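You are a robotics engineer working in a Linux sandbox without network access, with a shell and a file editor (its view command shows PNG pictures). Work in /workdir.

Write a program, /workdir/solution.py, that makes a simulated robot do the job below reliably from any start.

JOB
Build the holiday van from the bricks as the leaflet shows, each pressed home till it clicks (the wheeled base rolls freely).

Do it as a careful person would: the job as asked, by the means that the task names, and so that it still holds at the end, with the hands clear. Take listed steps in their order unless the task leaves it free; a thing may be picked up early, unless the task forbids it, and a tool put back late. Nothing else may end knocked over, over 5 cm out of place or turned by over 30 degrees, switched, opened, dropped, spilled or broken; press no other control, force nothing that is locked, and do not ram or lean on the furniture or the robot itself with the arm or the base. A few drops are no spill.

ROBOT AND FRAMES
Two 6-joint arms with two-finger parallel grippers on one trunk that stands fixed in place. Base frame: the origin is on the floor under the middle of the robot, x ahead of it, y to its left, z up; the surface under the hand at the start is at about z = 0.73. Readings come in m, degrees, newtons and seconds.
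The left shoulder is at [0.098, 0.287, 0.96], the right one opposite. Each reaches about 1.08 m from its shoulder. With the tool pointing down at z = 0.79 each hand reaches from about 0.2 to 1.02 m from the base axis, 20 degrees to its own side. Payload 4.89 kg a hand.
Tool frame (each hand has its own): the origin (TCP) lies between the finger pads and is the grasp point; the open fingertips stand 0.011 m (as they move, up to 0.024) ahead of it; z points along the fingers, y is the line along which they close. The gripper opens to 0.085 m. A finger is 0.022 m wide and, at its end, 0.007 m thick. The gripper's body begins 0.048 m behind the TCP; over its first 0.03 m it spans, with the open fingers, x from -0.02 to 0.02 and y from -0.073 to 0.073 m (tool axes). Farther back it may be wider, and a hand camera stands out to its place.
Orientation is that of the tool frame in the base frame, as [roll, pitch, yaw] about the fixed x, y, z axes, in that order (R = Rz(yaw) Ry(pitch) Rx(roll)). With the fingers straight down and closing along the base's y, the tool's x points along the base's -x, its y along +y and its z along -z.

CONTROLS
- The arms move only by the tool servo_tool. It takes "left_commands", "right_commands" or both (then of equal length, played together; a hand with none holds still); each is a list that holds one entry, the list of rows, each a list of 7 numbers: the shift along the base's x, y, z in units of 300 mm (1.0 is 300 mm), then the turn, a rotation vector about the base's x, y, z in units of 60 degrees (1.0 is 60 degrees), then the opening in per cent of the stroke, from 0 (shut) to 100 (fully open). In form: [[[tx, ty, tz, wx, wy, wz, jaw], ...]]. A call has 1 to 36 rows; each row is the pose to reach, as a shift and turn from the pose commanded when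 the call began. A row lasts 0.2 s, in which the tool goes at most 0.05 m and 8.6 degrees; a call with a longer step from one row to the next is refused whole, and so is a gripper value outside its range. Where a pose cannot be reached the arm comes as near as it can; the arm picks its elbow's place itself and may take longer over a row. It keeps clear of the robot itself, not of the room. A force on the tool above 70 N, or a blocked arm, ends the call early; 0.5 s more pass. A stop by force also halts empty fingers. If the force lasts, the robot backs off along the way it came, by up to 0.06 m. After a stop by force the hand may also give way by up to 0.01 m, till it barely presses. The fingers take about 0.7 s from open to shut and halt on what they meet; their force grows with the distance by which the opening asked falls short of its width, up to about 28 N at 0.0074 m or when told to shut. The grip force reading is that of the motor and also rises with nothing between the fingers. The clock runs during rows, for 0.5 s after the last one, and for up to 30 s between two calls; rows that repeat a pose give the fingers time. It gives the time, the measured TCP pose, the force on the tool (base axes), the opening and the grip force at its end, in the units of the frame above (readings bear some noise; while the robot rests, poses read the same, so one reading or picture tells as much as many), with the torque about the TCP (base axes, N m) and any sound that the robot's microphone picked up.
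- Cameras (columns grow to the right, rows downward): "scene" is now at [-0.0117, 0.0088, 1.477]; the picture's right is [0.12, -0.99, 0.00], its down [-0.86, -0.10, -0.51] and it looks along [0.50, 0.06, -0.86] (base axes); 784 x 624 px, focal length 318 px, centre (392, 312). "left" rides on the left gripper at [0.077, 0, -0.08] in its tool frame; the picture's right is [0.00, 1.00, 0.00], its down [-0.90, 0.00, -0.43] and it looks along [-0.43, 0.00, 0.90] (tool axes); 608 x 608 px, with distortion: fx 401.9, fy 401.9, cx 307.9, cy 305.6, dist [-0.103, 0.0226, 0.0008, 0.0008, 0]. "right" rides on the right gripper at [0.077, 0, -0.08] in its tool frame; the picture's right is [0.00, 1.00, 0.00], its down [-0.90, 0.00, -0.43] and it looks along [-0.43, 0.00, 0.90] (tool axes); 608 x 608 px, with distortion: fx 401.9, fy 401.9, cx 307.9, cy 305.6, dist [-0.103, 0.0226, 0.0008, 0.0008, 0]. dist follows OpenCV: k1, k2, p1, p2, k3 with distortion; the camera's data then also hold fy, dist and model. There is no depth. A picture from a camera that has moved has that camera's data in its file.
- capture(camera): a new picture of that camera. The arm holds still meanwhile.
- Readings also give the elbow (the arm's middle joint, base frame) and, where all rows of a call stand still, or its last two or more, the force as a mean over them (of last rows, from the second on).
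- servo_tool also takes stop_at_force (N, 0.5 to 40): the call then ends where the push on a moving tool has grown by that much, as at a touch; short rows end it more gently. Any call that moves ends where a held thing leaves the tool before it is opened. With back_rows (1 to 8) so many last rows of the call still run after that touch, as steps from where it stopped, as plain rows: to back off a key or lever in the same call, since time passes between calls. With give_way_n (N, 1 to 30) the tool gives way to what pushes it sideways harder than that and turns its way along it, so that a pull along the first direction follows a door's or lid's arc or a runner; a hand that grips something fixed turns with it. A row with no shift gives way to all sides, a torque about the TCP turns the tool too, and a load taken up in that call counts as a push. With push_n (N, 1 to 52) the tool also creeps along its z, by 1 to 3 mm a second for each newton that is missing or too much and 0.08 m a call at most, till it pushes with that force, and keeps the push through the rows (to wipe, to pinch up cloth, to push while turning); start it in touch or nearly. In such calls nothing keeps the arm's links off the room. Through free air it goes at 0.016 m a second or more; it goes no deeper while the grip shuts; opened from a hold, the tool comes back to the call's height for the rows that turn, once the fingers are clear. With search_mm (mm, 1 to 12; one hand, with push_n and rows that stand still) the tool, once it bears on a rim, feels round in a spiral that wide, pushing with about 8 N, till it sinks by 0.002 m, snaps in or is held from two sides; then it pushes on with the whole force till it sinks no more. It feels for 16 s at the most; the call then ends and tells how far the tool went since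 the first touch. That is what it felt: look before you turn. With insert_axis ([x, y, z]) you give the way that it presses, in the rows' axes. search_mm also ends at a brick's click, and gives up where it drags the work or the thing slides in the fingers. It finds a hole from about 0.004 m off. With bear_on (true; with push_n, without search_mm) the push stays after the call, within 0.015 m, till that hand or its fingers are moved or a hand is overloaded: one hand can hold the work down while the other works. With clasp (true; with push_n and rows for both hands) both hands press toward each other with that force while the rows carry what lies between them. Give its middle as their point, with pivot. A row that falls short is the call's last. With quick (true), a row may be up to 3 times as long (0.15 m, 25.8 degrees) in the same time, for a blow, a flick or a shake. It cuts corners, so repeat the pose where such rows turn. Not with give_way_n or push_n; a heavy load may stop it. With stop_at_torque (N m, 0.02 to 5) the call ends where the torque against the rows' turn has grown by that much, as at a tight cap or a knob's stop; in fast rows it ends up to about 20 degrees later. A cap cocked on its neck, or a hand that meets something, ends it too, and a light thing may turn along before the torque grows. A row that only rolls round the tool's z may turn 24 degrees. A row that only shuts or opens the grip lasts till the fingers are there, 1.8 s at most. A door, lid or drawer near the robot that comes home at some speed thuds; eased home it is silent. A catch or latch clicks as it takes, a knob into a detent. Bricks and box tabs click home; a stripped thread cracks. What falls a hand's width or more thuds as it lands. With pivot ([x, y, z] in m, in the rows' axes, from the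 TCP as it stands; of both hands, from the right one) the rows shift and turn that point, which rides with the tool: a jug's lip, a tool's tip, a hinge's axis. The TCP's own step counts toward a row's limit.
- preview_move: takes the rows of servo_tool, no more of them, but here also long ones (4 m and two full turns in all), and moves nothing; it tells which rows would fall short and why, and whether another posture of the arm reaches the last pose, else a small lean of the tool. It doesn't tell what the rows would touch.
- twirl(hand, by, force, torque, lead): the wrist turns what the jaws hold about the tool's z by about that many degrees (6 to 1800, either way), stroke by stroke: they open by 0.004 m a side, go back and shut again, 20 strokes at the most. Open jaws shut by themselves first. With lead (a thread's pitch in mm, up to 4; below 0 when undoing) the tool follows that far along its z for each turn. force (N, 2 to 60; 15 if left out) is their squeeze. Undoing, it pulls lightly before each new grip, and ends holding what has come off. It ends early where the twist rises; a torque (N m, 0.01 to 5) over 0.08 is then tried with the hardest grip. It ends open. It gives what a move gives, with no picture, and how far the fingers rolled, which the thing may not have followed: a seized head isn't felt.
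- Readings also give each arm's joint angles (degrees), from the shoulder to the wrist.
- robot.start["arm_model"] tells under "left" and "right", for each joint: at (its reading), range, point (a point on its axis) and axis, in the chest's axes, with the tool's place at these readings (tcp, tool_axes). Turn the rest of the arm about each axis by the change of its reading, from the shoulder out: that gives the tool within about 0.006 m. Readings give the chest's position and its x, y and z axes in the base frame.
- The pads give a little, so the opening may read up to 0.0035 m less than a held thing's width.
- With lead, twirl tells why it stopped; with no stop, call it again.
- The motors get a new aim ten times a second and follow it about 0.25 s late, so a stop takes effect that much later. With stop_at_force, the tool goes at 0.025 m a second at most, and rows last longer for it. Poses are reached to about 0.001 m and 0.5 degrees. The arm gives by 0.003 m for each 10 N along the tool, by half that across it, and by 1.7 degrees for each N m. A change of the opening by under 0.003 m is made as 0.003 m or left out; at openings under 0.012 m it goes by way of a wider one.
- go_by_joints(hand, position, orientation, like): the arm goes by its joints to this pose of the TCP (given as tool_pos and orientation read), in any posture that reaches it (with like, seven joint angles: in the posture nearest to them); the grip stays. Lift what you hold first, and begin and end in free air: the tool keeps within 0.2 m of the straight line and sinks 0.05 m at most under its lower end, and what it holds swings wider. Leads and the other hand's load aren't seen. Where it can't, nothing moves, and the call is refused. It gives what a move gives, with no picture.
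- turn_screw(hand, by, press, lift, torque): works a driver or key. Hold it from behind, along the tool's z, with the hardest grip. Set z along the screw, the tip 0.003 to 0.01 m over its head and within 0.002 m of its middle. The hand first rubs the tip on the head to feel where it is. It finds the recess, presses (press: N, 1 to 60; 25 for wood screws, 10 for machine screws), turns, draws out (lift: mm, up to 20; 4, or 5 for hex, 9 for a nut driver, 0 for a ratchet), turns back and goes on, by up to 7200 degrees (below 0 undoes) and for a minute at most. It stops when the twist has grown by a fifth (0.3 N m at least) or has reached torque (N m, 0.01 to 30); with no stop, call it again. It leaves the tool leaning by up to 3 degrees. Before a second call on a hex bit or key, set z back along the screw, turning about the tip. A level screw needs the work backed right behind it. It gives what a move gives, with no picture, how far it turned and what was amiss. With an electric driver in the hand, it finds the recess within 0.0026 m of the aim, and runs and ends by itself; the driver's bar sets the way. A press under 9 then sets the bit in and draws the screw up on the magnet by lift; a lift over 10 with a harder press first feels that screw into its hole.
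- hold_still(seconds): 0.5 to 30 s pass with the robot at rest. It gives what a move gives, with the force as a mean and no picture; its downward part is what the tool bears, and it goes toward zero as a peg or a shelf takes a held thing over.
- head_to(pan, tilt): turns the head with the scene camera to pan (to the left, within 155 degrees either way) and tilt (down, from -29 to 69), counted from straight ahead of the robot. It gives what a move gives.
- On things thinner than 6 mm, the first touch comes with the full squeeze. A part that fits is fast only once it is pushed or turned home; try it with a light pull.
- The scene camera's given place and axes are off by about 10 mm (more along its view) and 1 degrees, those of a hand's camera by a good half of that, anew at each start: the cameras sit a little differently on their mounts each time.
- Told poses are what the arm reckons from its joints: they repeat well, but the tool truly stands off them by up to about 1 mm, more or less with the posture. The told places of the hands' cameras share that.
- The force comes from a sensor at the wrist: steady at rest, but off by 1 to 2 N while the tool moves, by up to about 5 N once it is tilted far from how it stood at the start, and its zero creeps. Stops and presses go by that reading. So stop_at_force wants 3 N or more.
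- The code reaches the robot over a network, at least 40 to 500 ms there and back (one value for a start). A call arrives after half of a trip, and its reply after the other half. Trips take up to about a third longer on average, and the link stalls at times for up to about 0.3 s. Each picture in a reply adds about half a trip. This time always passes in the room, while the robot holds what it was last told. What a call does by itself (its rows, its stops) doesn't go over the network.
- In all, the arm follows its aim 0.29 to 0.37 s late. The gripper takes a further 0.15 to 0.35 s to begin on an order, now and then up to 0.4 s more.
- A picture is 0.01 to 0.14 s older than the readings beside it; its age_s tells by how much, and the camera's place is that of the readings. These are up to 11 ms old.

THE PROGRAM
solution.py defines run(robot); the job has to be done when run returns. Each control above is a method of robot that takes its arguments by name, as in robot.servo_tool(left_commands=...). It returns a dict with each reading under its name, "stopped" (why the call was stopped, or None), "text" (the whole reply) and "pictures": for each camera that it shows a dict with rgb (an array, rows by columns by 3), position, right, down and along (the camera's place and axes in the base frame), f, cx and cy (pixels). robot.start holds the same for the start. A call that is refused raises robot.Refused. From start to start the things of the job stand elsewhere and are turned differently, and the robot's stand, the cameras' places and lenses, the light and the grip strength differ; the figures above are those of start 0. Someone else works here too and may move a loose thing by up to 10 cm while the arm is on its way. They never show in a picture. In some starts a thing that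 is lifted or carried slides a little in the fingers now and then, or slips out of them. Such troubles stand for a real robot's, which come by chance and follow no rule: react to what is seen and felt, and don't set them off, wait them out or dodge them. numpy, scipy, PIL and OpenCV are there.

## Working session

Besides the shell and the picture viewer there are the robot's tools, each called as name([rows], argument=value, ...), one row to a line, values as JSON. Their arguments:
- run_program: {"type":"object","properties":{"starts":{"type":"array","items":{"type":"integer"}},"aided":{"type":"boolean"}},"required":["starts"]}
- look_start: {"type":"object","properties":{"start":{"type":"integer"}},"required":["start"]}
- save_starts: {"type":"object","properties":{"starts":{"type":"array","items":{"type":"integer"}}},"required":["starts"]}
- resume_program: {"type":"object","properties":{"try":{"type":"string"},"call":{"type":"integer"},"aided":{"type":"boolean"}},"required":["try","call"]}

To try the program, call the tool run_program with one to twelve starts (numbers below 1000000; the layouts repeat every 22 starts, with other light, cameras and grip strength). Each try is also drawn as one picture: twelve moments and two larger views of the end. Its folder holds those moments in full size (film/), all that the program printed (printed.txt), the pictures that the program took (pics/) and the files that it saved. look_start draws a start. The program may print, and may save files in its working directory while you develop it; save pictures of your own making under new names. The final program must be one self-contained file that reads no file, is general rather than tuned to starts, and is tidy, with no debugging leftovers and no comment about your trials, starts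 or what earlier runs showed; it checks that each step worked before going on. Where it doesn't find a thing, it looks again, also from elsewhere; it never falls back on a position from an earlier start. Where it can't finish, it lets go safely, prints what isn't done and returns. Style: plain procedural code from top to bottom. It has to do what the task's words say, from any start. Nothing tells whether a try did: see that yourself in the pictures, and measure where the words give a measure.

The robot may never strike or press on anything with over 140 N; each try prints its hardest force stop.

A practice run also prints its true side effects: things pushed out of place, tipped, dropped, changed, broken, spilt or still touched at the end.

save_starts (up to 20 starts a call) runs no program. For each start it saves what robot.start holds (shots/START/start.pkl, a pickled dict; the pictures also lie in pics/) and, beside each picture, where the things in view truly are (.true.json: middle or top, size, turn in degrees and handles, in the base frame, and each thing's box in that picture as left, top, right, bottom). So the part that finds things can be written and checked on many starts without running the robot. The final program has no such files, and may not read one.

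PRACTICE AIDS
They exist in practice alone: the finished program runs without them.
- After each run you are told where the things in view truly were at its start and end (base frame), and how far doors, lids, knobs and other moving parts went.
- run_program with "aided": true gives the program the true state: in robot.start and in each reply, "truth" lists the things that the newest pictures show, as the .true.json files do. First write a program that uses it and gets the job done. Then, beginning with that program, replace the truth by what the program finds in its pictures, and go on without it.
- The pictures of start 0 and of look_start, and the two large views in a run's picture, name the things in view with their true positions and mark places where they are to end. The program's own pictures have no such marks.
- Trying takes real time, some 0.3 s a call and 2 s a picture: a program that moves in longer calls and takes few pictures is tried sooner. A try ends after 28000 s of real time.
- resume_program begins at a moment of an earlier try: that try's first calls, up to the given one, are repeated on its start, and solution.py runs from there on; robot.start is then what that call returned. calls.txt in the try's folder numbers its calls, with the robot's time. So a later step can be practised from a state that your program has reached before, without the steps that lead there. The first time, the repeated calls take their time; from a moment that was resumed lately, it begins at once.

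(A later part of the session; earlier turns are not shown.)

```bash
cd /workdir && W=3000 python st.py 031_start186 | tail -8; echo; W=900 python st.py 031_start192 | sed -n 4p; W=900 python st.py 031_start227 | sed -n 7p;  W=900 python st.py 031_start225 | sed -n 13p; W=900 python st.py 031_start221 | sed -n 11p; W=900 python st.py 031_start186 | sed -n 6p
```

```text
   7 window l (-2.4 -0.3|19.9) (-0.8 0.2|6.4)x9 (-0.2 -0.4|0.5 F11)x3 click@21 seat[1.1 0.2 1.3 y0.0 t1.0]
   8 brick r (-1.2 0.3|40.5) (-1.8 0.1|6.1) (0.2 0.3|2.9 F15)x6 click@19 seat[-0.0 0.4 -0.3 y-0.1 t0.3]
   9 plate l (-0.6 -0.5|21.8) (-0.4 -0.0|4.7) (-0.0 0.0|6.2) (-0.7 0.1|2.4 F16) (-0.7 0.2|2.3 F22) (-0.4 0.1|2.0 F26) (-0.2 -0.0|0.8 F30) seat[-0.1 0.1 0.7 y-0.1 t1.9] PUSH click@35
   10 plate r (0.6 -0.1|28.1) (1.7 0.2|5.3) (0.1 0.1|3.0 F17)x9 (-0.3 0.1|3.1 F21) (0.6 0.1|0.0 F24) click@31 seat[0.2 0.0 -0.0 y-0.0 t0.1]
   11 yellow l (-0.4 0.4|21.8) (-0.2 -0.1|5.3) (-0.6 -0.0|-0.0 F10) click@22 seat[-0.3 -0.1 -0.6 y-0.1 t0.3]
   12 red r (-0.5 -0.5|40.6) (-2.0 0.3|5.4) (-0.6 0.0|-0.4 F10)x5 click@22 seat[-0.1 -0.1 -0.1 y-0.1 t1.1]
   13 green r (0.7 0.1|47.3) (1.1 0.1|5.9) (0.3 0.1|3.0 F17) (0.4 0.1|2.8 F22) (0.2 0.1|3.0 F31) (0.2 0.1|3.0 F36) (0.3 -0.1|5.2) (-0.1 0.1|3.3 F17)x9 (0.3 0.1|3.2 F23) (0.3 0.1|3.0 F30) (0.4 0.1|2.8 F36) (3.4 0.1|5.8) (0.4 0.1|3.0 F17) (0.2 0.1|3.1 F23) (0.2 0.1|3.0 F28) (0.3 0.1|2.9 F38) (2.4 0.2|5.2) (0.6 0.1|2.7 F17) (0.5 0.1|2.8 F23) (0.6 0.2|2.7 F30) (0.5 0.1|2.7 F36) (2.2 0.2|5.9) (0.8 0.1|2.9 F15) (0.6 0.1|2.7 F22) (1.0 0.1|2.7 F30) (0.5 0.1|2.7 F37) (0.5 0.2|6.0) (0.4 0.1|2.9 F15)x9 (0.4 0.1|2.9 F22) (0.6 0.1|2.9 F30) (0.4 0.1|2.7 F37) (1.2 -0.1|5.8) (0.7 0.0|2.8 F15)x3 (0.4 0.1|2.8 F24) (0.3 0.2|2.9 F29) (0.2 0.1|3.0 F36) (2.5 0.2|5.5) (0.4 0.1|2.9 F15) (0.4 0.1|3.0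 F23) (0.4 0.1|3.0 F30) (0.1 0.1|3.1 F37) (1.9 0.1|4.9) (0.5 0.1|2.8 F17)x5 (0.5 0.1|2.8 F22) (0.3 0.1|3.0 F29) (0.6 0.1|3.0 F36) (2.5 0.2|5.4)
   13 green r (0.6 -0.1|46.0) (0.8 -0.1|5.1) (0.1 0.1|2.1 F15)x6 (0.1 0.1|2.0 F22) (0.1 0.1|1.9 F30) (0.1 0.1|1.9 F35) seat[0.4 0.1 1.9 y0.1 t0.6] PUSH click@9

   2 brick l (2.3 -0.4|40.4) (1.3 -0.1|5.8) (1.3 0.1|3.9 F18)x6 (0.7 0.1|6.2) (0.2 -0.0|2.8 F18) (0.2 0.0|0.2 F16) (0.3 -0.0|-0.1 F27) (0.1 0.1|0.0 F29) seat[-0.0 -0.1 0.1 y-0.1 t0.5] PUSH seat[-0.1 -0.1 0.1 y-0.2 t0.3] PUSH seat[-0.1 -0.1 0.1 y-0.2 t0.7] PUSH
   5 brick l (0.4 -0.1|5.7) (0.9 -0.1|3.2 F19)x7 the van (1.4 -0.1|2.9 F23) the van (1.6 -0.1|2.9 F32) the van (1.5 0.0|2.7 F34) (2.2 -0.2|6.7) (-0.3 -0.1|2.9 F15) (-0.7 -0.1|-0.2 F16) (-0.8 0.0|-1.2 F27) (-0.3 0.1|-0.1 F26) seat[0.1 -0.1 -0.2 y0.2 t0.2] PUSH seat[0.4 -0.1 -0.1 y0.1 t0.3] PUSH seat[0.3 -0.1 -0.1 y0.2 t0.3] PUSH
   11 yellow l (0.8 0.2|21.5) (-0.7 0.2|5.7) (0.3 -0.1|3.2 F15)x8 (0.3 -0.1|3.1 F24) (0.3 0.1|3.2 F26) (0.7 0.0|4.1 F30) (0.7 -0.1|6.3) (-0.2 0.2|1.7 F15) (-0.1 0.2|1.7 F21) (-0.4 0.2|1.2 F30) (-0.4 0.2|1.1 F36) seat[-0.4 -0.0 0.5 y0.1 t0.9] PUSH click@24
   9 plate l (-0.7 0.6|21.6) (0.4 -0.2|5.6) (-1.0 0.0|1.8 F14)x5 (-0.9 0.1|1.7 F23) (-1.0 0.1|0.7 F25) (-0.3 0.2|0.2 F31) pop@0 seat[-0.0 0.1 0.2 y-0.2 t1.1] PUSH click@38 seat[0.0 0.1 -0.2 y-0.1 t0.2] PUSH seat[0.1 0.1 -0.2 y-0.1 t0.2] PUSH
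   4 windscreen l (0.3 0.1|22.1) (0.1 -0.2|5.4) (0.5 -0.1|-0.1 F9) (0.4 -0.1|0.1 F22) (0.3 -0.1|0.1 F29) (0.2 -0.1|0.0 F34) seat[-0.0 0.1 0.4 y0.1 t0.3] PUSH seat[-0.1 0.1 0.2 y0.1 t0.4] PUSH seat[-0.3 0.1 -0.2 y0.2 t0.1] PUSH
```

```bash
cd /workdir && cat src/a_geom.py
```

```text
"""Builds the holiday van of the leaflet from loose bricks, with two arms.

The bricks are found by fitting their edge models to the pictures of the hand
cameras. Each is set upright if need be, taken, lined up with the van in one
picture that shows both, and pressed home till it clicks.
"""
import itertools

import cv2
import numpy as np
from scipy.linalg import block_diag
from scipy.optimize import least_squares
from scipy.spatial import cKDTree
from scipy.spatial.distance import cdist
from scipy.spatial.transform import Rotation

MM = 0.001
UP = np.array([0.0, 0.0, 1.0])
FREE, LEVEL, FIXED = np.eye(3), [UP], []  # the axes about which a fit may turn a model
HANDS = ("left", "right")
PARKS = {"left": np.array([0.40, 0.42, 1.12]), "right": np.array([0.40, -0.32, 1.12])}
STROKE = 85.3 * MM
APPROACH = 0.055
SQUEEZE = 9 * MM  # asked of the fingers beyond a part's width, for their full force
TOOL_GIVE = np.array([0.15, 0.15, 0.3]) * MM  # by which the tool yields to each newton
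JOINT_GIVE = np.array([36, 29, 0, 23, 0, 85, 0]) * 1e-5  # radians by which the joints yield to each newton metre

TABLE_Z = 0.730
BOARD_Z = 0.742
BOARD_HALF = np.array([0.17, 0.40])

PITCH = 16 * MM
LAYER = 19.2 * MM
PLATE = 6.4 * MM
STUD = 4.25 * MM
DECK = 31.9 * MM
WALL = 2.4 * MM
PLAY = 0.2 * MM
CAUGHT = 3.5 * MM  # a part less high over its seat than this has the studs inside it
SUNK = 2.2 * MM  # the same for a part under load, which looks lower than it is
HOVER = 1.5 * MM

# Studs along x and y, body height and colour. A part's origin is the middle of
# its underside; on the van its x points ahead and the fingers close along its y.
KINDS = {
    "brick": (2, 4, LAYER, "blue"),
    "slope": (2, 4, LAYER, "blue"),
    "windscreen": (1, 4, 2 * LAYER, "white"),
    "window": (3, 1, 2 * LAYER, "white"),
    "plate": (3, 4, PLATE, "white"),
    "red": (2, 2, LAYER, "red"),
    "yellow": (2, 2, LAYER, "yellow"),
    "green": (2, 2, LAYER, "green"),
    "van": (8, 4, DECK, "any"),
}

# How far the fingertips stay above a part's underside when it is pressed on.
TIP_ROOM = {"brick": 3 * MM, "slope": 2 * MM, "windscreen": 14 * MM, "window": 16 * MM, "plate": 1.2 * MM,
            "red": 6.5 * MM, "yellow": 6.5 * MM, "green": 6.5 * MM}

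# The leaflet: its step, the part, its middle in studs from the middle of the
# base (ahead, left) and its height over the deck.
LEAFLET = [
    (2, "brick", -1, 0, 0),
    (2, "brick", -3, 0, 0),
    (3, "brick", 1, 0, 0),
    (3, "slope", 3, 0, 0),
    (4, "windscreen", 1.5, 0, LAYER),
    (4, "brick", -3, 0, LAYER),
    (5, "window", -0.5, 1.5, LAYER),
    (5, "window", -0.5, -1.5, LAYER),
    (6, "brick", -3, 0, 2 * LAYER),
    (7, "plate", -2.5, 0, 3 * LAYER),
    (7, "plate", 0.5, 0, 3 * LAYER),
    (8, "yellow", -1, 0, 3 * LAYER + PLATE),
    (8, "red", -3, 0, 3 * LAYER + PLATE),
    (8, "green", 1, 0, 3 * LAYER + PLATE),
]


# ---------------------------------------------------------------- poses

def frame(rotation=None, place=(0, 0, 0)):
    pose = np.eye(4)
    if rotation is not None:
        pose[:3, :3] = rotation
    pose[:3, 3] = place
    return pose


def turn(axis, degrees):
    axis = np.eye(3)["xyz".index(axis)] if isinstance(axis, str) else unit(axis)
    return cv2.Rodrigues(axis * np.radians(degrees))[0]


def unit(vector):
    vector = np.asarray(vector, float)
    return vector / np.maximum(np.linalg.norm(vector, axis=-1, keepdims=True), 1e-12)


def carry(pose, points):
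    return np.asarray(points) @ pose[:3, :3].T + pose[:3, 3]


def inverse(pose):
    return frame(pose[:3, :3].T, -pose[:3, :3].T @ pose[:3, 3])


def shifted(pose, by):
    return frame(pose[:3, :3], pose[:3, 3] + by)


def rotvec(rotation):
    return Rotation.from_matrix(rotation).as_rotvec()


def nudged(pose, step, centre):
    """The pose after a shift step[:3] and a turn step[3:] about the centre."""
    spin = cv2.Rodrigues(np.asarray(step[3:], float))[0]
    return frame(spin @ pose[:3, :3], centre + spin @ (pose[:3, 3] - centre) + step[:3])


def step_between(a, b):
    """The shift and turn that take the pose a to b."""
    return np.r_[b[:3, 3] - a[:3, 3], rotvec(b[:3, :3] @ a[:3, :3].T)]


def angle(a, b):
    return np.degrees(np.arccos(np.clip(unit(a) @ unit(b), -1, 1)))


def heading(pose):
    return np.degrees(np.arctan2(pose[1, 0], pose[0, 0]))


def upright(pose):
    return frame(turn("z", heading(pose)), pose[:3, 3])


def least_turn(a, b):
    """The smallest rotation that takes the direction a to b."""
    return turn(np.cross(a, b), angle(a, b))


DOWN = np.diag([-1.0, 1.0, -1.0])


# ---------------------------------------------------------------- part models

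# An edge sample: place, direction, the two faces' normals, type, weighted length.
CONVEX, CONCAVE, SMOOTH = 0, 1, 2


def line_edge(a, b, normal1, normal2, sort=CONVEX, trust=1.0):
    a, b = np.array(a, float), np.array(b, float)
    length = np.linalg.norm(b - a)
    count = max(2, round(length / (1.5 * MM)))
    places = a + np.outer((np.arange(count) + 0.5) / count, b - a)
    rest = np.r_[unit(b - a), normal1, normal2, sort, trust * length / count]
    return np.c_[places, np.tile(rest, (count, 1))]


def ring_edge(centre, radius, facing, outward, sort=CONVEX, trust=1.0):
    count = max(12, round(2 * np.pi * radius / (1.8 * MM)))
    arc = np.arange(count) * 2 * np.pi / count
    out = np.c_[np.cos(arc), np.sin(arc), 0 * arc]
    rest = np.tile([sort, trust * 2 * np.pi * radius / count], (count, 1))
    return np.c_[centre + radius * out, np.cross(UP, out), np.tile(facing * UP, (count, 1)), outward * out, rest]


def moved_edges(edges, pose):
    turned = edges[:, :12].reshape(-1, 4, 3) @ pose[:3, :3].T
    turned[:, 0] += pose[:3, 3]
    return np.c_[turned.reshape(-1, 12), edges[:, 12:]]


def prism(outline, half, hollow=False):
    """Edges and bounding planes of an anticlockwise (x, z) outline drawn out along y."""
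    corners = np.insert(np.array(outline, float), 1, 0, axis=1)
    side = np.array([0.0, 1.0, 0.0])
    normals = unit(np.cross(side, np.roll(corners, -1, 0) - corners))
    faces = -normals if hollow else normals
    edges = []
    for i, corner in enumerate(corners):
        edges.append(line_edge(corner - half * side, corner + half * side, faces[i - 1], faces[i],
                               CONCAVE if hollow else CONVEX, 0.3 if hollow else 1.0))
        for end in (-side, side):
            edges.append(line_edge(corner + half * end, corners[(i + 1) % len(corners)] + half * end,
                                   faces[i], end, CONVEX, 0.7 if hollow else 1.0))
    planes = np.r_[np.c_[normals, (normals * corners).sum(1)], [[0, 1, 0, half], [0, -1, 0, half]]]
    return np.vstack(edges), np.resize(planes, (10, 4))


def rectangle(x0, x1, z0, z1):
    return [(x0, z0), (x1, z0), (x1, z1), (x0, z1)]


def block(low, high):
    """The bounding planes of a box."""
    return np.resize(np.c_[np.r_[np.eye(3), -np.eye(3)], np.r_[high, -np.array(low)]], (10, 4))


def post(x, y, z0, z1, radius):
    """The bounding planes of an eight-sided post inside an upright cylinder."""
    arc = np.arange(8) * np.pi / 4
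    sides = np.c_[np.cos(arc), np.sin(arc), 0 * arc, 0.92 * radius + x * np.cos(arc) + y * np.sin(arc)]
    return np.r_[sides, [[0, 0, 1, z1], [0, 0, -1, -z0]]]


def moved_solids(solids, pose):
    normals = solids[..., :3] @ pose[:3, :3].T
    return np.concatenate([normals, (solids[..., 3] + normals @ pose[:3, 3])[..., None]], -1)


def cylinder_edges(radius, z0, z1, trust=1.0):
    edges = [ring_edge(z0 * UP, radius, -1, 1, trust=trust), ring_edge(z1 * UP, radius, 1, 1, trust=trust)]
    for degrees in range(0, 360, 10):
        out, before, after = (turn("z", degrees + d)[:, 0] for d in (0, -5, 5))
        edges.append(line_edge(radius * out + z0 * UP, radius * out + z1 * UP, before, after, SMOOTH, trust))
    return np.vstack(edges)


def build_model(kind):
    nx, ny, height, _ = KINDS[kind]
    hx, hy = nx * PITCH / 2 - PLAY, ny * PITCH / 2 - PLAY
    if kind == "green":
        edges, solids = [cylinder_edges(hx, 0, height)], [post(0, 0, 0, height, hx)]
    elif kind in ("window", "windscreen"):
        wide, thin = max(hx, hy), min(hx, hy)
        x, z0, z1 = wide - 4.8 * MM, 6.4 * MM, height - 6.1 * MM
        bars = [block((a, -thin, c), (b, thin, d)) for a, b, c, d in
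                ((-wide, wide, 0, z0), (-wide, wide, z1, height), (-wide, -x, 0, height), (x, wide, 0, height))]
        rims = np.r_[prism(rectangle(-wide, wide, 0, height), thin)[0], prism(rectangle(-x, x, z0, z1), thin, True)[0]]
        facing = frame(turn("z", 90 if hy > hx else 0))
        edges, solids = [moved_edges(rims, facing)], list(moved_solids(np.array(bars), facing))
    else:
        outline = rectangle(-hx, hx, height - 9.8 * MM if kind == "van" else 0, height)
        if kind == "slope":
            outline = [(-hx, 0), (hx, 0), (hx, 6.8 * MM), (-PLAY, height), (-hx, height)]
        body = prism(outline, hy)
        edges, solids = [body[0]], [body[1]]
    if kind == "van":
        for x, y in itertools.product((-49 * MM, 49 * MM), (-40 * MM, 40 * MM)):
            hub = frame(turn("x", 90), (x, y, 14 * MM))
            edges.append(moved_edges(cylinder_edges(14 * MM, -5.7 * MM, 5.7 * MM, 0.3), hub))
            solids.append(moved_solids(post(0, 0, -5.5 * MM, 5.5 * MM, 14 * MM), hub))
    else:
        rim = np.array([(-1, -1, 0), (1, -1, 0), (1, 1, 0), (-1, 1, 0)]) * (hx - WALL, hy - WALL, 0)
        edges += ([ring_edge(0 * UP, hx - WALL, -1, 0, trust=0.6)] if kind == "green" else
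                  [line_edge(a, b, -UP, -UP, trust=0.6) for a, b in zip(rim, np.roll(rim, 1, 0))])
        for i, j in itertools.product(range(1, nx), range(1, ny)):
            tube = np.array([i - nx / 2, j - ny / 2, 0]) * PITCH
            edges += [ring_edge(tube, radius, -1, 0, trust=0.6) for radius in (6.5 * MM, 4.7 * MM)]
    bodies = len(solids)
    for i, j in itertools.product(range(1 if kind == "slope" else nx), range(ny)):
        foot = np.array([(i - (nx - 1) / 2) * PITCH, (j - (ny - 1) / 2) * PITCH, height])
        edges += [ring_edge(foot + 0.97 * STUD * UP, 2.95 * MM, 1, -1, trust=0.7),
                  ring_edge(foot + 0.97 * STUD * UP, 4.5 * MM, 1, 1, trust=0.35),
                  ring_edge(foot, 4.7 * MM, 1, 1, CONCAVE, 0.35)]
        solids.append(post(foot[0], foot[1], height, height + 0.9 * STUD, 4.7 * MM))
    low, high = np.array([-hx, -hy, 0]), np.array([hx, hy, height + STUD])
    if kind == "van":
        low[1], high[1] = -45 * MM, 45 * MM
    return packed(np.vstack(edges), np.array(solids[:bodies]), np.array(solids[bodies:]), box_skin(low, high))


def box_skin(low, high):
    """Points all over the faces of a box."""
    ticks = [np.linspace(a, b, 2 + int((b - a) / (5 * MM))) for a, b in zip(low, high)]
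    points = np.array(list(itertools.product(*ticks)))
    return points[((points == low) | (points == high)).any(1)]


def packed(edges, bodies, studs, skin):
    low, high = skin.min(0), skin.max(0)
    return {"edges": edges, "bodies": bodies, "studs": studs, "solids": np.concatenate([bodies, studs]), "skin": skin,
            "high": high, "middle": (low + high) / 2, "corners": np.array(list(itertools.product(*zip(low, high))))}


def within(points, solids, margin=0.0):
    """Which of the points lie in one of the convex solids."""
    return (solids[..., :3] @ points.T < solids[..., 3, None] + margin).all(1).any(0)


def joined(van, kind, seat):
    """The model of the van with one more part on it."""
    part = MODELS[kind]
    cover = moved_solids(block(part["corners"][0], part["high"] - STUD * UP)[None], seat)
    tops = np.array([[(s[0, 3] - s[4, 3]) / 2, (s[2, 3] - s[6, 3]) / 2, s[8, 3]] for s in van["studs"]])
    return packed(np.r_[van["edges"][~within(van["edges"][:, :3] + MM * UP, cover, -0.5 * MM)],
                        moved_edges(part["edges"][part["edges"][:, 8] + part["edges"][:, 11] > -1.5], seat)],
                  np.r_[van["bodies"], moved_solids(part["bodies"], seat)],
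                  np.r_[van["studs"][~within(tops, cover)], moved_solids(part["studs"], seat)],
                  np.r_[van["skin"], carry(seat, part["skin"])])


MODELS = {kind: build_model(kind) for kind in KINDS}


def hidden(points, eye, solids):
    """Which of the points have one of the convex solids between them and the eye."""
    start = (solids[..., 3, None] - 0.1 * MM - solids[..., :3] @ points.T).astype(np.float32)
    rate = (solids[..., :3] @ (eye - points).T).astype(np.float32)
    rate[np.abs(rate) < 1e-9] = 1e-9
    cross = start / rate
    enter = np.where(rate < 0, cross, 0).max(1)
    leave = np.where(rate > 0, cross, 1).min(1)
    return (np.maximum(enter, 0) < np.minimum(leave, 1)).any(0)


def facing_edges(edges, eye):
    ray = eye - edges[:, :3]
    front1, front2 = (edges[:, 6:9] * ray).sum(1) > 0, (edges[:, 9:12] * ray).sum(1) > 0
    return np.choose(edges[:, 12].astype(int), [front1 | front2, front1 & front2, front1 ^ front2])


def tip_reach(opening):
    """How far the fingertips stand ahead of the TCP at this opening."""
    return np.interp(opening, np.array([0, 16, 32, 47, 64, 75, 85.3]) * MM,
                     np.array([24, 24.4, 23.5, 21.4, 18, 14.7, 10.9]) * MM)


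def gripper_boxes(opening):
    """The gripper as boxes (low, high) in the tool frame, the two pads first."""
    half, tip = opening / 2 / MM, tip_reach(opening) / MM
    boxes = []
    for wide, y0, y1, z0, z1 in ((11, half, half + 7.5, tip - 38, tip),
                                 (7.5, half + 7.5, half + 13.5, tip - 38, tip - 6),
                                 (19.5, half, half + 16, tip - 56, tip - 37),
                                 (15, half, half + 33, tip - 62, tip - 43),
                                 (19.5, 0.6 * half, 74, -92, tip - 56)):
        boxes += [((-wide, y0, z0), (wide, y1, z1)), ((-wide, -y1, z0), (wide, -y0, z1))]
    boxes += [((-20, -42, -100), (20, 42, -48)), ((-56, -38, -240), (38, 38, -82)), ((65, -15, -117), (101, 15, -82))]
    return np.array(boxes, float) * MM


def gripper_points(opening):
    """Points throughout the gripper, in the tool frame."""
    shares = np.array(list(itertools.product(np.linspace(0, 1, 4), (0, 1), (0, 0.3, 1))))
    low, high = gripper_boxes(opening).transpose(1, 0, 2)[:, :, None]
    return (low + shares * (high - low)).reshape(-1, 3)
```

```bash
cd /workdir && cat src/b_vision.py src/e_plan.py
```

```text
# ---------------------------------------------------------------- pictures

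def make_view(picture, tool=None, opening=None, fix=None):
    """A picture with its camera's pose, its gradients and the own fingers that hide some of it."""
    axes = Rotation.from_matrix(np.array([picture["right"], picture["down"], picture["along"]]).T).as_matrix()
    told = frame(axes, picture["position"])
    rgb = np.asarray(picture["rgb"])[..., :3].astype(np.float32)
    soft = cv2.GaussianBlur(rgb, (0, 0), 0.6)
    view = {"rgb": rgb, "told": told, "camera": told if fix is None else told @ fix, "tool": tool, "opening": opening,
            "focal": np.array([picture["f"], picture.get("fy", picture["f"])]),
            "centre": np.array([picture["cx"], picture["cy"]]), "dist": picture.get("dist", np.zeros(5)),
            "dx": cv2.Scharr(soft, -1, 1, 0) / 32, "dy": cv2.Scharr(soft, -1, 0, 1) / 32,
            "light": cv2.GaussianBlur(rgb.mean(2), (0, 0), 2) + 30, "fingers": np.zeros((0, 10, 4)),
            "valid": np.ones(rgb.shape[:2], np.uint8)}
    if tool is not None:
        boxes = gripper_boxes(opening)[:11]
        view["fingers"] = moved_solids(np.array([block(*box) for box in boxes]), tool)
        view["hiding"] = [carry(tool, list(itertools.product(*box.T))) for box in boxes]
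    return view


def project(view, points):
    local = (points - view["camera"][:3, 3]) @ view["camera"][:3, :3]
    depth = np.maximum(local[..., 2], 0.005)
    x, y = local[..., 0] / depth, local[..., 1] / depth
    k1, k2, p1, p2, k3 = view["dist"]
    r2 = np.minimum(x * x + y * y, 2.0)
    scale = 1 + r2 * (k1 + r2 * (k2 + r2 * k3))
    bent = np.stack([x * scale + 2 * p1 * x * y + p2 * (r2 + 2 * x * x),
                     y * scale + p1 * (r2 + 2 * y * y) + 2 * p2 * x * y], -1)
    return bent * view["focal"] + view["centre"]


def in_picture(view, pixels, margin=3):
    size = np.array(view["rgb"].shape[1::-1])
    return ((pixels > margin) & (pixels < size - 1 - margin)).all(-1)


def sample(image, pixels, how=cv2.INTER_LINEAR):
    return cv2.remap(image, pixels.astype(np.float32), None, how, borderMode=cv2.BORDER_REPLICATE)


def visible_edges(view, model, pose, blockers=()):
    """The model's edge samples that this view should show, and their share of all that face it."""
    eye = view["camera"][:3, 3]
    local_eye = carry(inverse(pose), eye)
    edges = model["edges"][facing_edges(model["edges"], local_eye)]
    edges = edges[~hidden(edges[:, :3], local_eye, model["solids"])]
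    points = carry(pose, edges[:, :3])
    pixels = project(view, points)
    keep = in_picture(view, pixels) & (sample(view["valid"], pixels[None])[0] > 0)
    others = np.concatenate([view["fingers"], *blockers])
    if len(others):
        keep &= ~hidden(points, eye, others)
    return edges[keep], keep.mean()


def match_edges(view, edges, pose, reach):
    """Seeks each edge sample along its normal in the picture.

    Gives the samples' places, the pixels that they move per metre, the offsets
    found, the edges' strengths (0 to 1) and their weights.
    """
    points = carry(pose, edges[:, :3])
    pixels = project(view, points)
    slope = np.stack([project(view, points + 1e-5 * axis) - pixels for axis in np.eye(3)], -1) / 1e-5
    along = np.einsum("nij,nj->ni", slope, edges[:, 3:6] @ pose[:3, :3].T)
    weight = edges[:, 13] * np.linalg.norm(along, axis=1)
    normal = unit(along[:, ::-1] * [1, -1])
    steps = np.arange(-reach - 0.5, reach + 0.75, 0.5)
    line = pixels[:, None] + steps[:, None] * normal[:, None]
    dx, dy = sample(view["dx"], line, cv2.INTER_CUBIC), sample(view["dy"], line, cv2.INTER_CUBIC)
    nx, ny = normal[:, 0, None, None], normal[:, 1, None, None]
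    across = np.linalg.norm(dx * nx + dy * ny, axis=2)
    slant = np.linalg.norm(dy * nx - dx * ny, axis=2)
    contrast = np.maximum(across - slant, 0)[:, 1:-1] / sample(view["light"], pixels[:, None])
    peak = (across[:, 1:-1] >= across[:, :-2]) & (across[:, 1:-1] > across[:, 2:])
    strength = peak * contrast ** 2 / (contrast ** 2 + 0.03 ** 2)
    best = (strength * contrast ** 0.25 * np.exp(-0.7 * (steps[1:-1] / reach) ** 2)).argmax(1)
    rows = np.arange(len(best))
    before, top, after = (across[rows, best + i] for i in range(3))
    offset = steps[best + 1] + 0.25 * np.clip((after - before) / np.maximum(2 * top - before - after, 1e-6), -1, 1)
    return points, np.einsum("ni,nij->nj", normal, slope), offset, strength[rows, best], weight


def fit(views, model, pose, reaches=(4, 3, 3, 2, 2, 1.5, 1.5), blockers=(), spins=FREE, shifts=FREE):
    """Fits the model's edges to the views, turning it only about the axes spins and moving it only along shifts.

    Gives the pose, the share of its edges that are there (support) and how much
    of it is in view (shown).
    """
    freedoms = block_diag(shifts, np.reshape(spins, (-1, 3)))
    damping = np.diag([2e4] * len(shifts) + [30] * len(spins))
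    failed = {"pose": pose, "support": 0.0, "shown": 0.0}
    for index, reach in enumerate(reaches):
        if index % 4 == 0:
            seen = [(view, *visible_edges(view, model, pose, blockers)) for view in views]
            seen = [entry for entry in seen if len(entry[1]) > 20]
            if not seen:
                return failed
        found = [match_edges(view, edges, pose, reach) for view, edges, _ in seen]
        points, slope, offset, strength, weight = (np.concatenate(column) for column in zip(*found))
        centre = points.mean(0)
        rows = np.c_[slope, np.cross(points - centre, slope)] @ freedoms.T
        step = np.zeros(len(freedoms))
        for _ in range(4):
            trust = weight * strength / (1 + ((offset - rows @ step) / (0.3 * reach)) ** 2) ** 2
            step = np.linalg.solve(rows.T @ (rows * trust[:, None]) + damping, rows.T @ (trust * offset))
        pose = nudged(pose, step @ freedoms, centre)
    agrees = strength * np.exp(-0.5 * ((offset - rows @ step) / 0.6) ** 2)
    return {"pose": pose, "support": float(agrees @ weight / weight.sum()), "shown": max(share for *_, share in seen)}


def slide_fit(view, model, pose, radius, depths=(0,), blockers=(), spins=FREE):
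    """Slides the model over the picture by up to radius (m), then fits it at the best few places."""
    edges, _ = visible_edges(view, model, pose, blockers)
    if len(edges) < 20:
        return fit([view], model, pose, blockers=blockers, spins=spins)
    edges = edges[::1 + len(edges) // 400]
    points = carry(pose, edges[:, :3])
    ray = unit(points.mean(0) - view["camera"][:3, 3])
    first = unit(np.cross(ray, view["camera"][:3, 1]))
    ticks = np.arange(-radius, radius + 1e-9, 0.6 * MM)
    plane = (ticks[:, None, None] * first + ticks[None, :, None] * np.cross(ray, first)).reshape(-1, 3)
    pixels = project(view, points)
    normal = unit((project(view, points + 1e-5 * edges[:, 3:6] @ pose[:3, :3].T) - pixels)[:, ::-1] * [1, -1])
    peaks = []
    for depth in depths:
        shifts = plane + depth * ray
        tried = project(view, points + shifts[:, None])
        across = sample(view["dx"], tried) * normal[:, 0, None] + sample(view["dy"], tried) * normal[:, 1, None]
        contrast = np.linalg.norm(across, axis=2) / sample(view["light"], tried)
        score = ((contrast / (contrast + 0.05)) @ edges[:, 13]).reshape(len(ticks), -1).astype(np.float32)
        peaks += [(score.flat[i], shifts[i]) for i in np.flatnonzero(score >= cv2.dilate(score, np.ones((5, 5))))]
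    peaks.sort(key=lambda peak: -peak[0])
    fits = [fit([view], model, shifted(pose, shift), blockers=blockers, spins=spins)
            for score, shift in peaks[:3] if score >= 0.85 * peaks[0][0]]
    return max(fits, key=lambda result: result["support"])


def locate(view, model, pose, radius, depth=0.0, blockers=(), spins=FREE):
    """Finds the model near a guess that may be off by radius across the view and by depth along it."""
    depths = np.linspace(-depth, depth, 1 + 2 * int(np.ceil(depth / (3 * MM))))
    best = slide_fit(view, model, pose, radius, depths, blockers, spins)
    outline = dict(model, edges=model["edges"][model["edges"][:, 13] > 1.3 * MM])
    for _ in range(3):
        if best["support"] > 0.8:
            break
        rough = fit([view], outline, best["pose"], (7, 6, 5, 4), blockers, spins)["pose"]
        again = max(fit([view], model, rough, blockers=blockers, spins=spins),
                    slide_fit(view, model, best["pose"], 2.4 * MM, (-3 * MM, 0, 3 * MM), blockers, spins),
                    key=lambda result: result["support"])
        if again["support"] < best["support"] + 0.01:
            break
        best = again
    return best


# ---------------------------------------------------------------- planning grasps

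def obstacles_near(job, place, but=None):
    """Points on all things near the place."""
    things = [part for part in job["parts"] + [job["van"]] if part is not but]
    points = np.vstack([carry(part["pose"], MODELS[part["kind"]]["skin"]) for part in things])
    return points[np.linalg.norm((points - place)[:, :2], axis=1) < 0.22]


def touches(tool, opening, points, margin):
    """Whether the gripper at this pose comes within the margin of one of the points."""
    local, boxes = carry(inverse(tool), points), gripper_boxes(opening)
    return any(((local > low - margin) & (local < high + margin)).all(1).any() for low, high in boxes)


def backed(tool, distance):
    return shifted(tool, -distance * tool[:3, 2])


def way_is_free(tool, width, opening, points, margin):
    """Whether the open gripper gets down to the pose and can shut there."""
    way = [backed(tool, distance) for distance in np.linspace(0, APPROACH, 4)]
    way += [shifted(way[-1], UP * height) for height in (0.02, 0.04, 0.06)]
    return not (touches(tool, width, points, margin) or any(touches(pose, opening, points, margin) for pose in way))


def floor_room(job, points):
    """How far the points stay above the board or the table (the least along the last axis)."""
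    floor = np.where(board_outside(job["board"], points) < 4 * MM, BOARD_Z, TABLE_Z)
    return (points[..., 2] - floor).min(-1)


def grasp_plan(job, part, hand, tool, width, snug):
    """The plan to take the part with the tool at this pose, if that is untried, nothing is in the way and the arm gets there."""
    opening = min(STROKE, width + (5 if snug else 11) * MM)
    if any(np.abs(tool - spent)[:3, :3].max() < 0.1 and np.abs(tool - spent)[:3, 3].max() < 5 * MM for spent in job["spent"]):
        return None
    if not (way_is_free(tool, width, opening, obstacles_near(job, tool[:3, 3], part), (1 if snug else 3) * MM) and
            way_is_free(tool, opening, opening, carry(part["pose"], MODELS[part["kind"]]["skin"]), -1.5 * MM) and
            reaches(job, hand, tool) and reaches(job, hand, backed(tool, APPROACH))):
        return None
    return {"part": part, "hand": hand, "tool": tool, "width": width, "opening": opening}


def hands_for(job, place):
    """The hands, the one at work or else the nearer one first."""
    return sorted(HANDS, key=lambda hand: np.linalg.norm(place - shoulder(job, hand)) +
                  0.25 * np.linalg.norm(tool_pose(job, hand)[:3, 3] - place))


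def building_grip(kind, facing, offset=0.0):
    """The tool's pose on a part that is to be pressed home, the camera behind it (facing 0) or ahead (180)."""
    reach = tip_reach(2 * MODELS[kind]["high"][1])
    return frame(hanging(facing), (offset - 4 * MM * (kind == "slope"), 0, TIP_ROOM[kind] + reach))


def can_build(job, hand, seat, grip):
    tool = job["van"]["pose"] @ seat @ grip
    return reaches(job, hand, tool, 35) and reaches(job, hand, shifted(tool, 0.07 * UP))


def plan_building(job, part, seat):
    """A grasp from which the part can go straight onto the van, or None."""
    kind = part["kind"]
    width, inward = 2 * MODELS[kind]["high"][1], 0 if seat[0, 3] > 0 else 180
    least_room = -1.5 * MM if angle(part["pose"][:3, 2], UP) < 3 else 1.5 * MM
    for snug, offset, facing in itertools.product((False, True), (0, 4 * MM, -4 * MM), (inward, 180 - inward)):
        if offset and kind in ("windscreen", "green"):
            continue
        grip = building_grip(kind, facing, offset)
        for hand in hands_for(job, middle_of(part)):
            here = tool_pose(job, hand)
            poses = sorted((part["pose"] @ same for same in symmetries(kind)), key=lambda pose: -(pose @ grip)[:3, 0] @ here[:3, 0])
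            for pose in poses if can_build(job, hand, seat, grip) else ():
                tool = pose @ grip
                if angle(tool[:3, 2], -UP) < 40 and floor_room(job, carry(tool, gripper_points(width))) > least_room:
                    plan = grasp_plan(job, part, hand, tool, width, snug)
                    if plan:
                        return dict(plan, grip=inverse(grip), down=None)
    return None


def grip_faces(kind):
    """For each line along which a part can be gripped: that line, its width and points of the faces there."""
    model = MODELS[kind]
    for degrees in range(0, 180, 15 if kind == "green" else 90):
        axis, half = turn("z", degrees)[:, 0], model["high"][int(degrees == 90)]
        u, z = np.meshgrid(np.arange(-31, 32, 2) * MM, np.arange(1, 40, 2) * MM)
        points = np.outer(u, np.cross(UP, axis)) + np.outer(z, UP)
        depth = (half - 1.6 * MM) * axis
        yield axis, 2 * half, points[within(points + depth, model["bodies"]) & within(points - depth, model["bodies"])]


def free_spots(job, part, hand, builders):
    """Places on the board with room round them, that this hand and one of the builders reach, the best first."""
    grid = carry(job["board"], [(x, y, 0) for x in np.arange(-0.1, 0.101, 0.025) for y in np.arange(-0.325, 0.33, 0.025)])
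    things = [carry(other["pose"], MODELS[other["kind"]]["skin"]) for other in job["parts"] + [job["van"]] if other is not part]
    room = cKDTree(np.vstack(things + job["blocked"])[:, :2]).query(grid[:, :2])[0]
    worth = np.minimum(room, 0.085) - 0.05 * np.linalg.norm(grid - middle_of(part), axis=1)
    worth += 0.3 * np.minimum(-board_outside(job["board"], grid), 0.11)

    def handy(one, spot):
        return reaches(job, one, frame(hanging(bearing(job, one, spot)), spot + 0.03 * UP), 45)

    spots = []
    for index in np.argsort(-worth):
        spot = grid[index]
        if (room[index] > 0.047 and all(np.linalg.norm(spot - other) > 0.06 for other in spots) and
                handy(hand, spot) and any(handy(one, spot) for one in builders)):
            spots.append(spot)
            if len(spots) == 5:
                break
    return spots


def plan_setting_down(job, part, hand, grip, rest, width, spots):
    """The tool's pose that sets the part, turned by rest, down on one of the spots, or None.

    A part that is left on its side has to point where a slanting hand has room to set it upright next.
    """
    lift = -lowest(part["kind"], frame(rest))
    for spot in spots:
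        points = obstacles_near(job, spot, part)
        centred = rest @ MODELS[part["kind"]]["middle"] * (1, 1, 0)
        tools = [frame(turn("z", yaw), spot) @ frame(rest, lift * UP - centred) @ grip for yaw in range(0, 360, 30)]
        ahead = bearing(job, hand, spot)
        for tool in sorted(tools, key=lambda tool: abs(lean_and_yaw(tool, ahead)[1] - ahead)):
            poses, top = [tool], (tool @ inverse(grip))[:3, 2]
            if abs(top[2]) < 0.3:
                poses.append(frame(least_turn(tool[:3, 2], -unit(top + UP)) @ tool[:3, :3], tool[:3, 3]))
            if all(reaches(job, hand, pose) and reaches(job, hand, backed(pose, APPROACH)) and
                   way_is_free(pose, width, min(STROKE, width + 0.02), points, 8 * MM) for pose in poses):
                return tool
    return None


def best_holds(job, pose, rest, kind, axes, width, face):
    """A few places for the fingertips on the faces, with the tool's axes given, as poses in the part's frame."""
    x, z = face @ axes[:, 0], face @ axes[:, 2]
    a, b = (ticks.reshape(-1, 1) for ticks in np.meshgrid(x.mean() + np.arange(-18, 19, 3) * MM,
                                                          z.mean() + np.arange(-14, 20, 1.0) * MM))
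    area = 4 * ((np.abs(x - a) < 11 * MM) & (z < b) & (z > b - 30 * MM)).sum(1)
    places = a * axes[:, 0] + (b - tip_reach(width)) * axes[:, 2]
    points = places[:, None] + gripper_points(width) @ axes.T
    room = np.minimum(floor_room(job, carry(pose, points)), (points @ rest[2]).min(1) - lowest(kind, frame(rest)))
    worth = np.minimum(area, 200) - 4 * np.hypot(a - x.mean(), b - 8 * MM - z.mean())[:, 0] / MM + 15 * np.minimum(room / MM, 2.5)
    holds = []
    for index in np.argsort(-worth):
        if area[index] >= 44 and room[index] > 0.5 * MM and all(np.linalg.norm(places[index] - hold[:3, 3]) > 5 * MM for hold in holds):
            holds.append(frame(axes, places[index]))
            if len(holds) == 3:
                break
    return holds


def plan_tidying(job, part, builders):
    """A grasp and a free spot for setting the part down upright or else on its side, or None.

    The part may be let go leaning over, but by less than would tip it.
    """
    kind, pose = part["kind"], part["pose"]
    high, options = MODELS[kind]["high"], []
    for axis, width, face in grip_faces(kind):
        steady = np.degrees(np.arctan2(np.abs(np.cross(UP, axis)[:2] * high[:2]).max(), 0.55 * high[2])) - 8
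        for closing, pitch in itertools.product((axis, -axis), range(-170, 181, 10)):
            along = turn(closing, pitch) @ -UP
            lean = angle(pose[:3, :3] @ along, -UP)
            overs = {max(abs(pitch) - slant, 0) for slant in (65, 50, 35) if abs(pitch) - slant < steady}
            overs |= {90} if 60 < abs(pitch) <= 150 else set()
            for over in overs if lean < 62 else ():
                cost = 3 * over + 0.02 * (lean ** 2 + 0.7 * (abs(pitch) - over) ** 2)
                axes = np.c_[np.cross(closing, along), closing, along]
                options += [(cost + 40 * snug, snug, axes, turn(closing, -np.sign(pitch) * over), width, face) for snug in (False, True)]
    spots, hopeless = {}, set()
    for _, snug, axes, rest, width, face in sorted(options, key=lambda option: option[0]):
        for hand, grip in itertools.product(hands_for(job, middle_of(part)), best_holds(job, pose, rest, kind, axes, width, face)):
            slant = (hand, round((rest @ axes)[2, 0], 2), rest[2, 2] < 0.1)
            plan = slant not in hopeless and grasp_plan(job, part, hand, pose @ grip, width, snug)
            if plan:
                if hand not in spots:
                    spots[hand] = free_spots(job, part, hand, builders)
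                down = plan_setting_down(job, part, hand, grip, rest, width, spots[hand])
                if down is not None:
                    return dict(plan, grip=inverse(grip), down=down)
                hopeless.add(slant)
    return None


def plan_dragging(job, part):
    """A hand and the poses between which its shut fingertips, set on the part's top, drag it into the open; or None."""
    skin, middle = carry(part["pose"], MODELS[part["kind"]]["skin"]), middle_of(part)
    if board_outside(job["board"], middle) > 0.01:
        return None
    top = skin[skin[:, 2] > skin[:, 2].max() - 3 * MM].mean(0)
    points = obstacles_near(job, top, part)
    others = cKDTree(points[points[:, 2] > skin[:, 2].min() + STUD, :2])

    def worth(shift):
        gaps = np.array([others.query((skin + share * shift)[:, :2])[0] for share in (0, 0.1, 0.25, 0.5, 0.75, 1)])
        inside = -board_outside(job["board"], middle + shift)
        clear = (gaps < 6 * MM).sum(1).argmax() == 0 and inside > 0.015
        return min(gaps[-1].min(), 0.06) + 0.5 * min(inside, 0.08) - 0.1 * np.linalg.norm(shift) if clear else -np.inf

    shifts = [length * turn("z", degrees)[:, 0] for length in (0.04, 0.08, 0.13) for degrees in range(0, 360, 15)]
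    shifts = sorted((shift for shift in shifts if worth(shift) > -np.inf), key=worth, reverse=True)
    outward, yaws = unit((middle - middle_of(job["van"])) * (1, 1, 0)), sorted(range(-180, 180, 15), key=abs)
    for offset, shift, hand, yaw in itertools.product((0, 9 * MM), shifts[:12], hands_for(job, middle), yaws):
        start = frame(hanging(bearing(job, hand, top) + yaw), top + offset * outward + tip_reach(0) * UP)
        way = [shifted(start, share * shift) for share in np.linspace(0, 1, 7)]
        if (all(way_is_free(pose, 0, 0, points, 2 * MM) for pose in way) and
                all(reaches(job, hand, pose) for pose in (backed(start, APPROACH), start, way[-1]))):
            return hand, start, way[-1]
    return None


def builders_for(job, kind, seat):
    return [hand for hand in HANDS if any(can_build(job, hand, seat, building_grip(kind, facing)) for facing in (0, 180))]


def plan_for(job, part, wanted, seat):
    """How to take the part to the van if it is of the wanted kind, or else to a better spot, or else a neighbour out of its way."""
    if part["kind"] == wanted:
        plan = plan_building(job, part, seat) or plan_tidying(job, part, builders_for(job, wanted, seat))
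    else:
        plan = plan_tidying(job, part, HANDS)
    for other in sorted(job["parts"], key=lambda other: np.linalg.norm(middle_of(other) - middle_of(part))):
        if plan is None and other is not part and np.linalg.norm(middle_of(other) - middle_of(part)) < 0.1:
            plan = plan_tidying(job, other, HANDS)
    return plan
```

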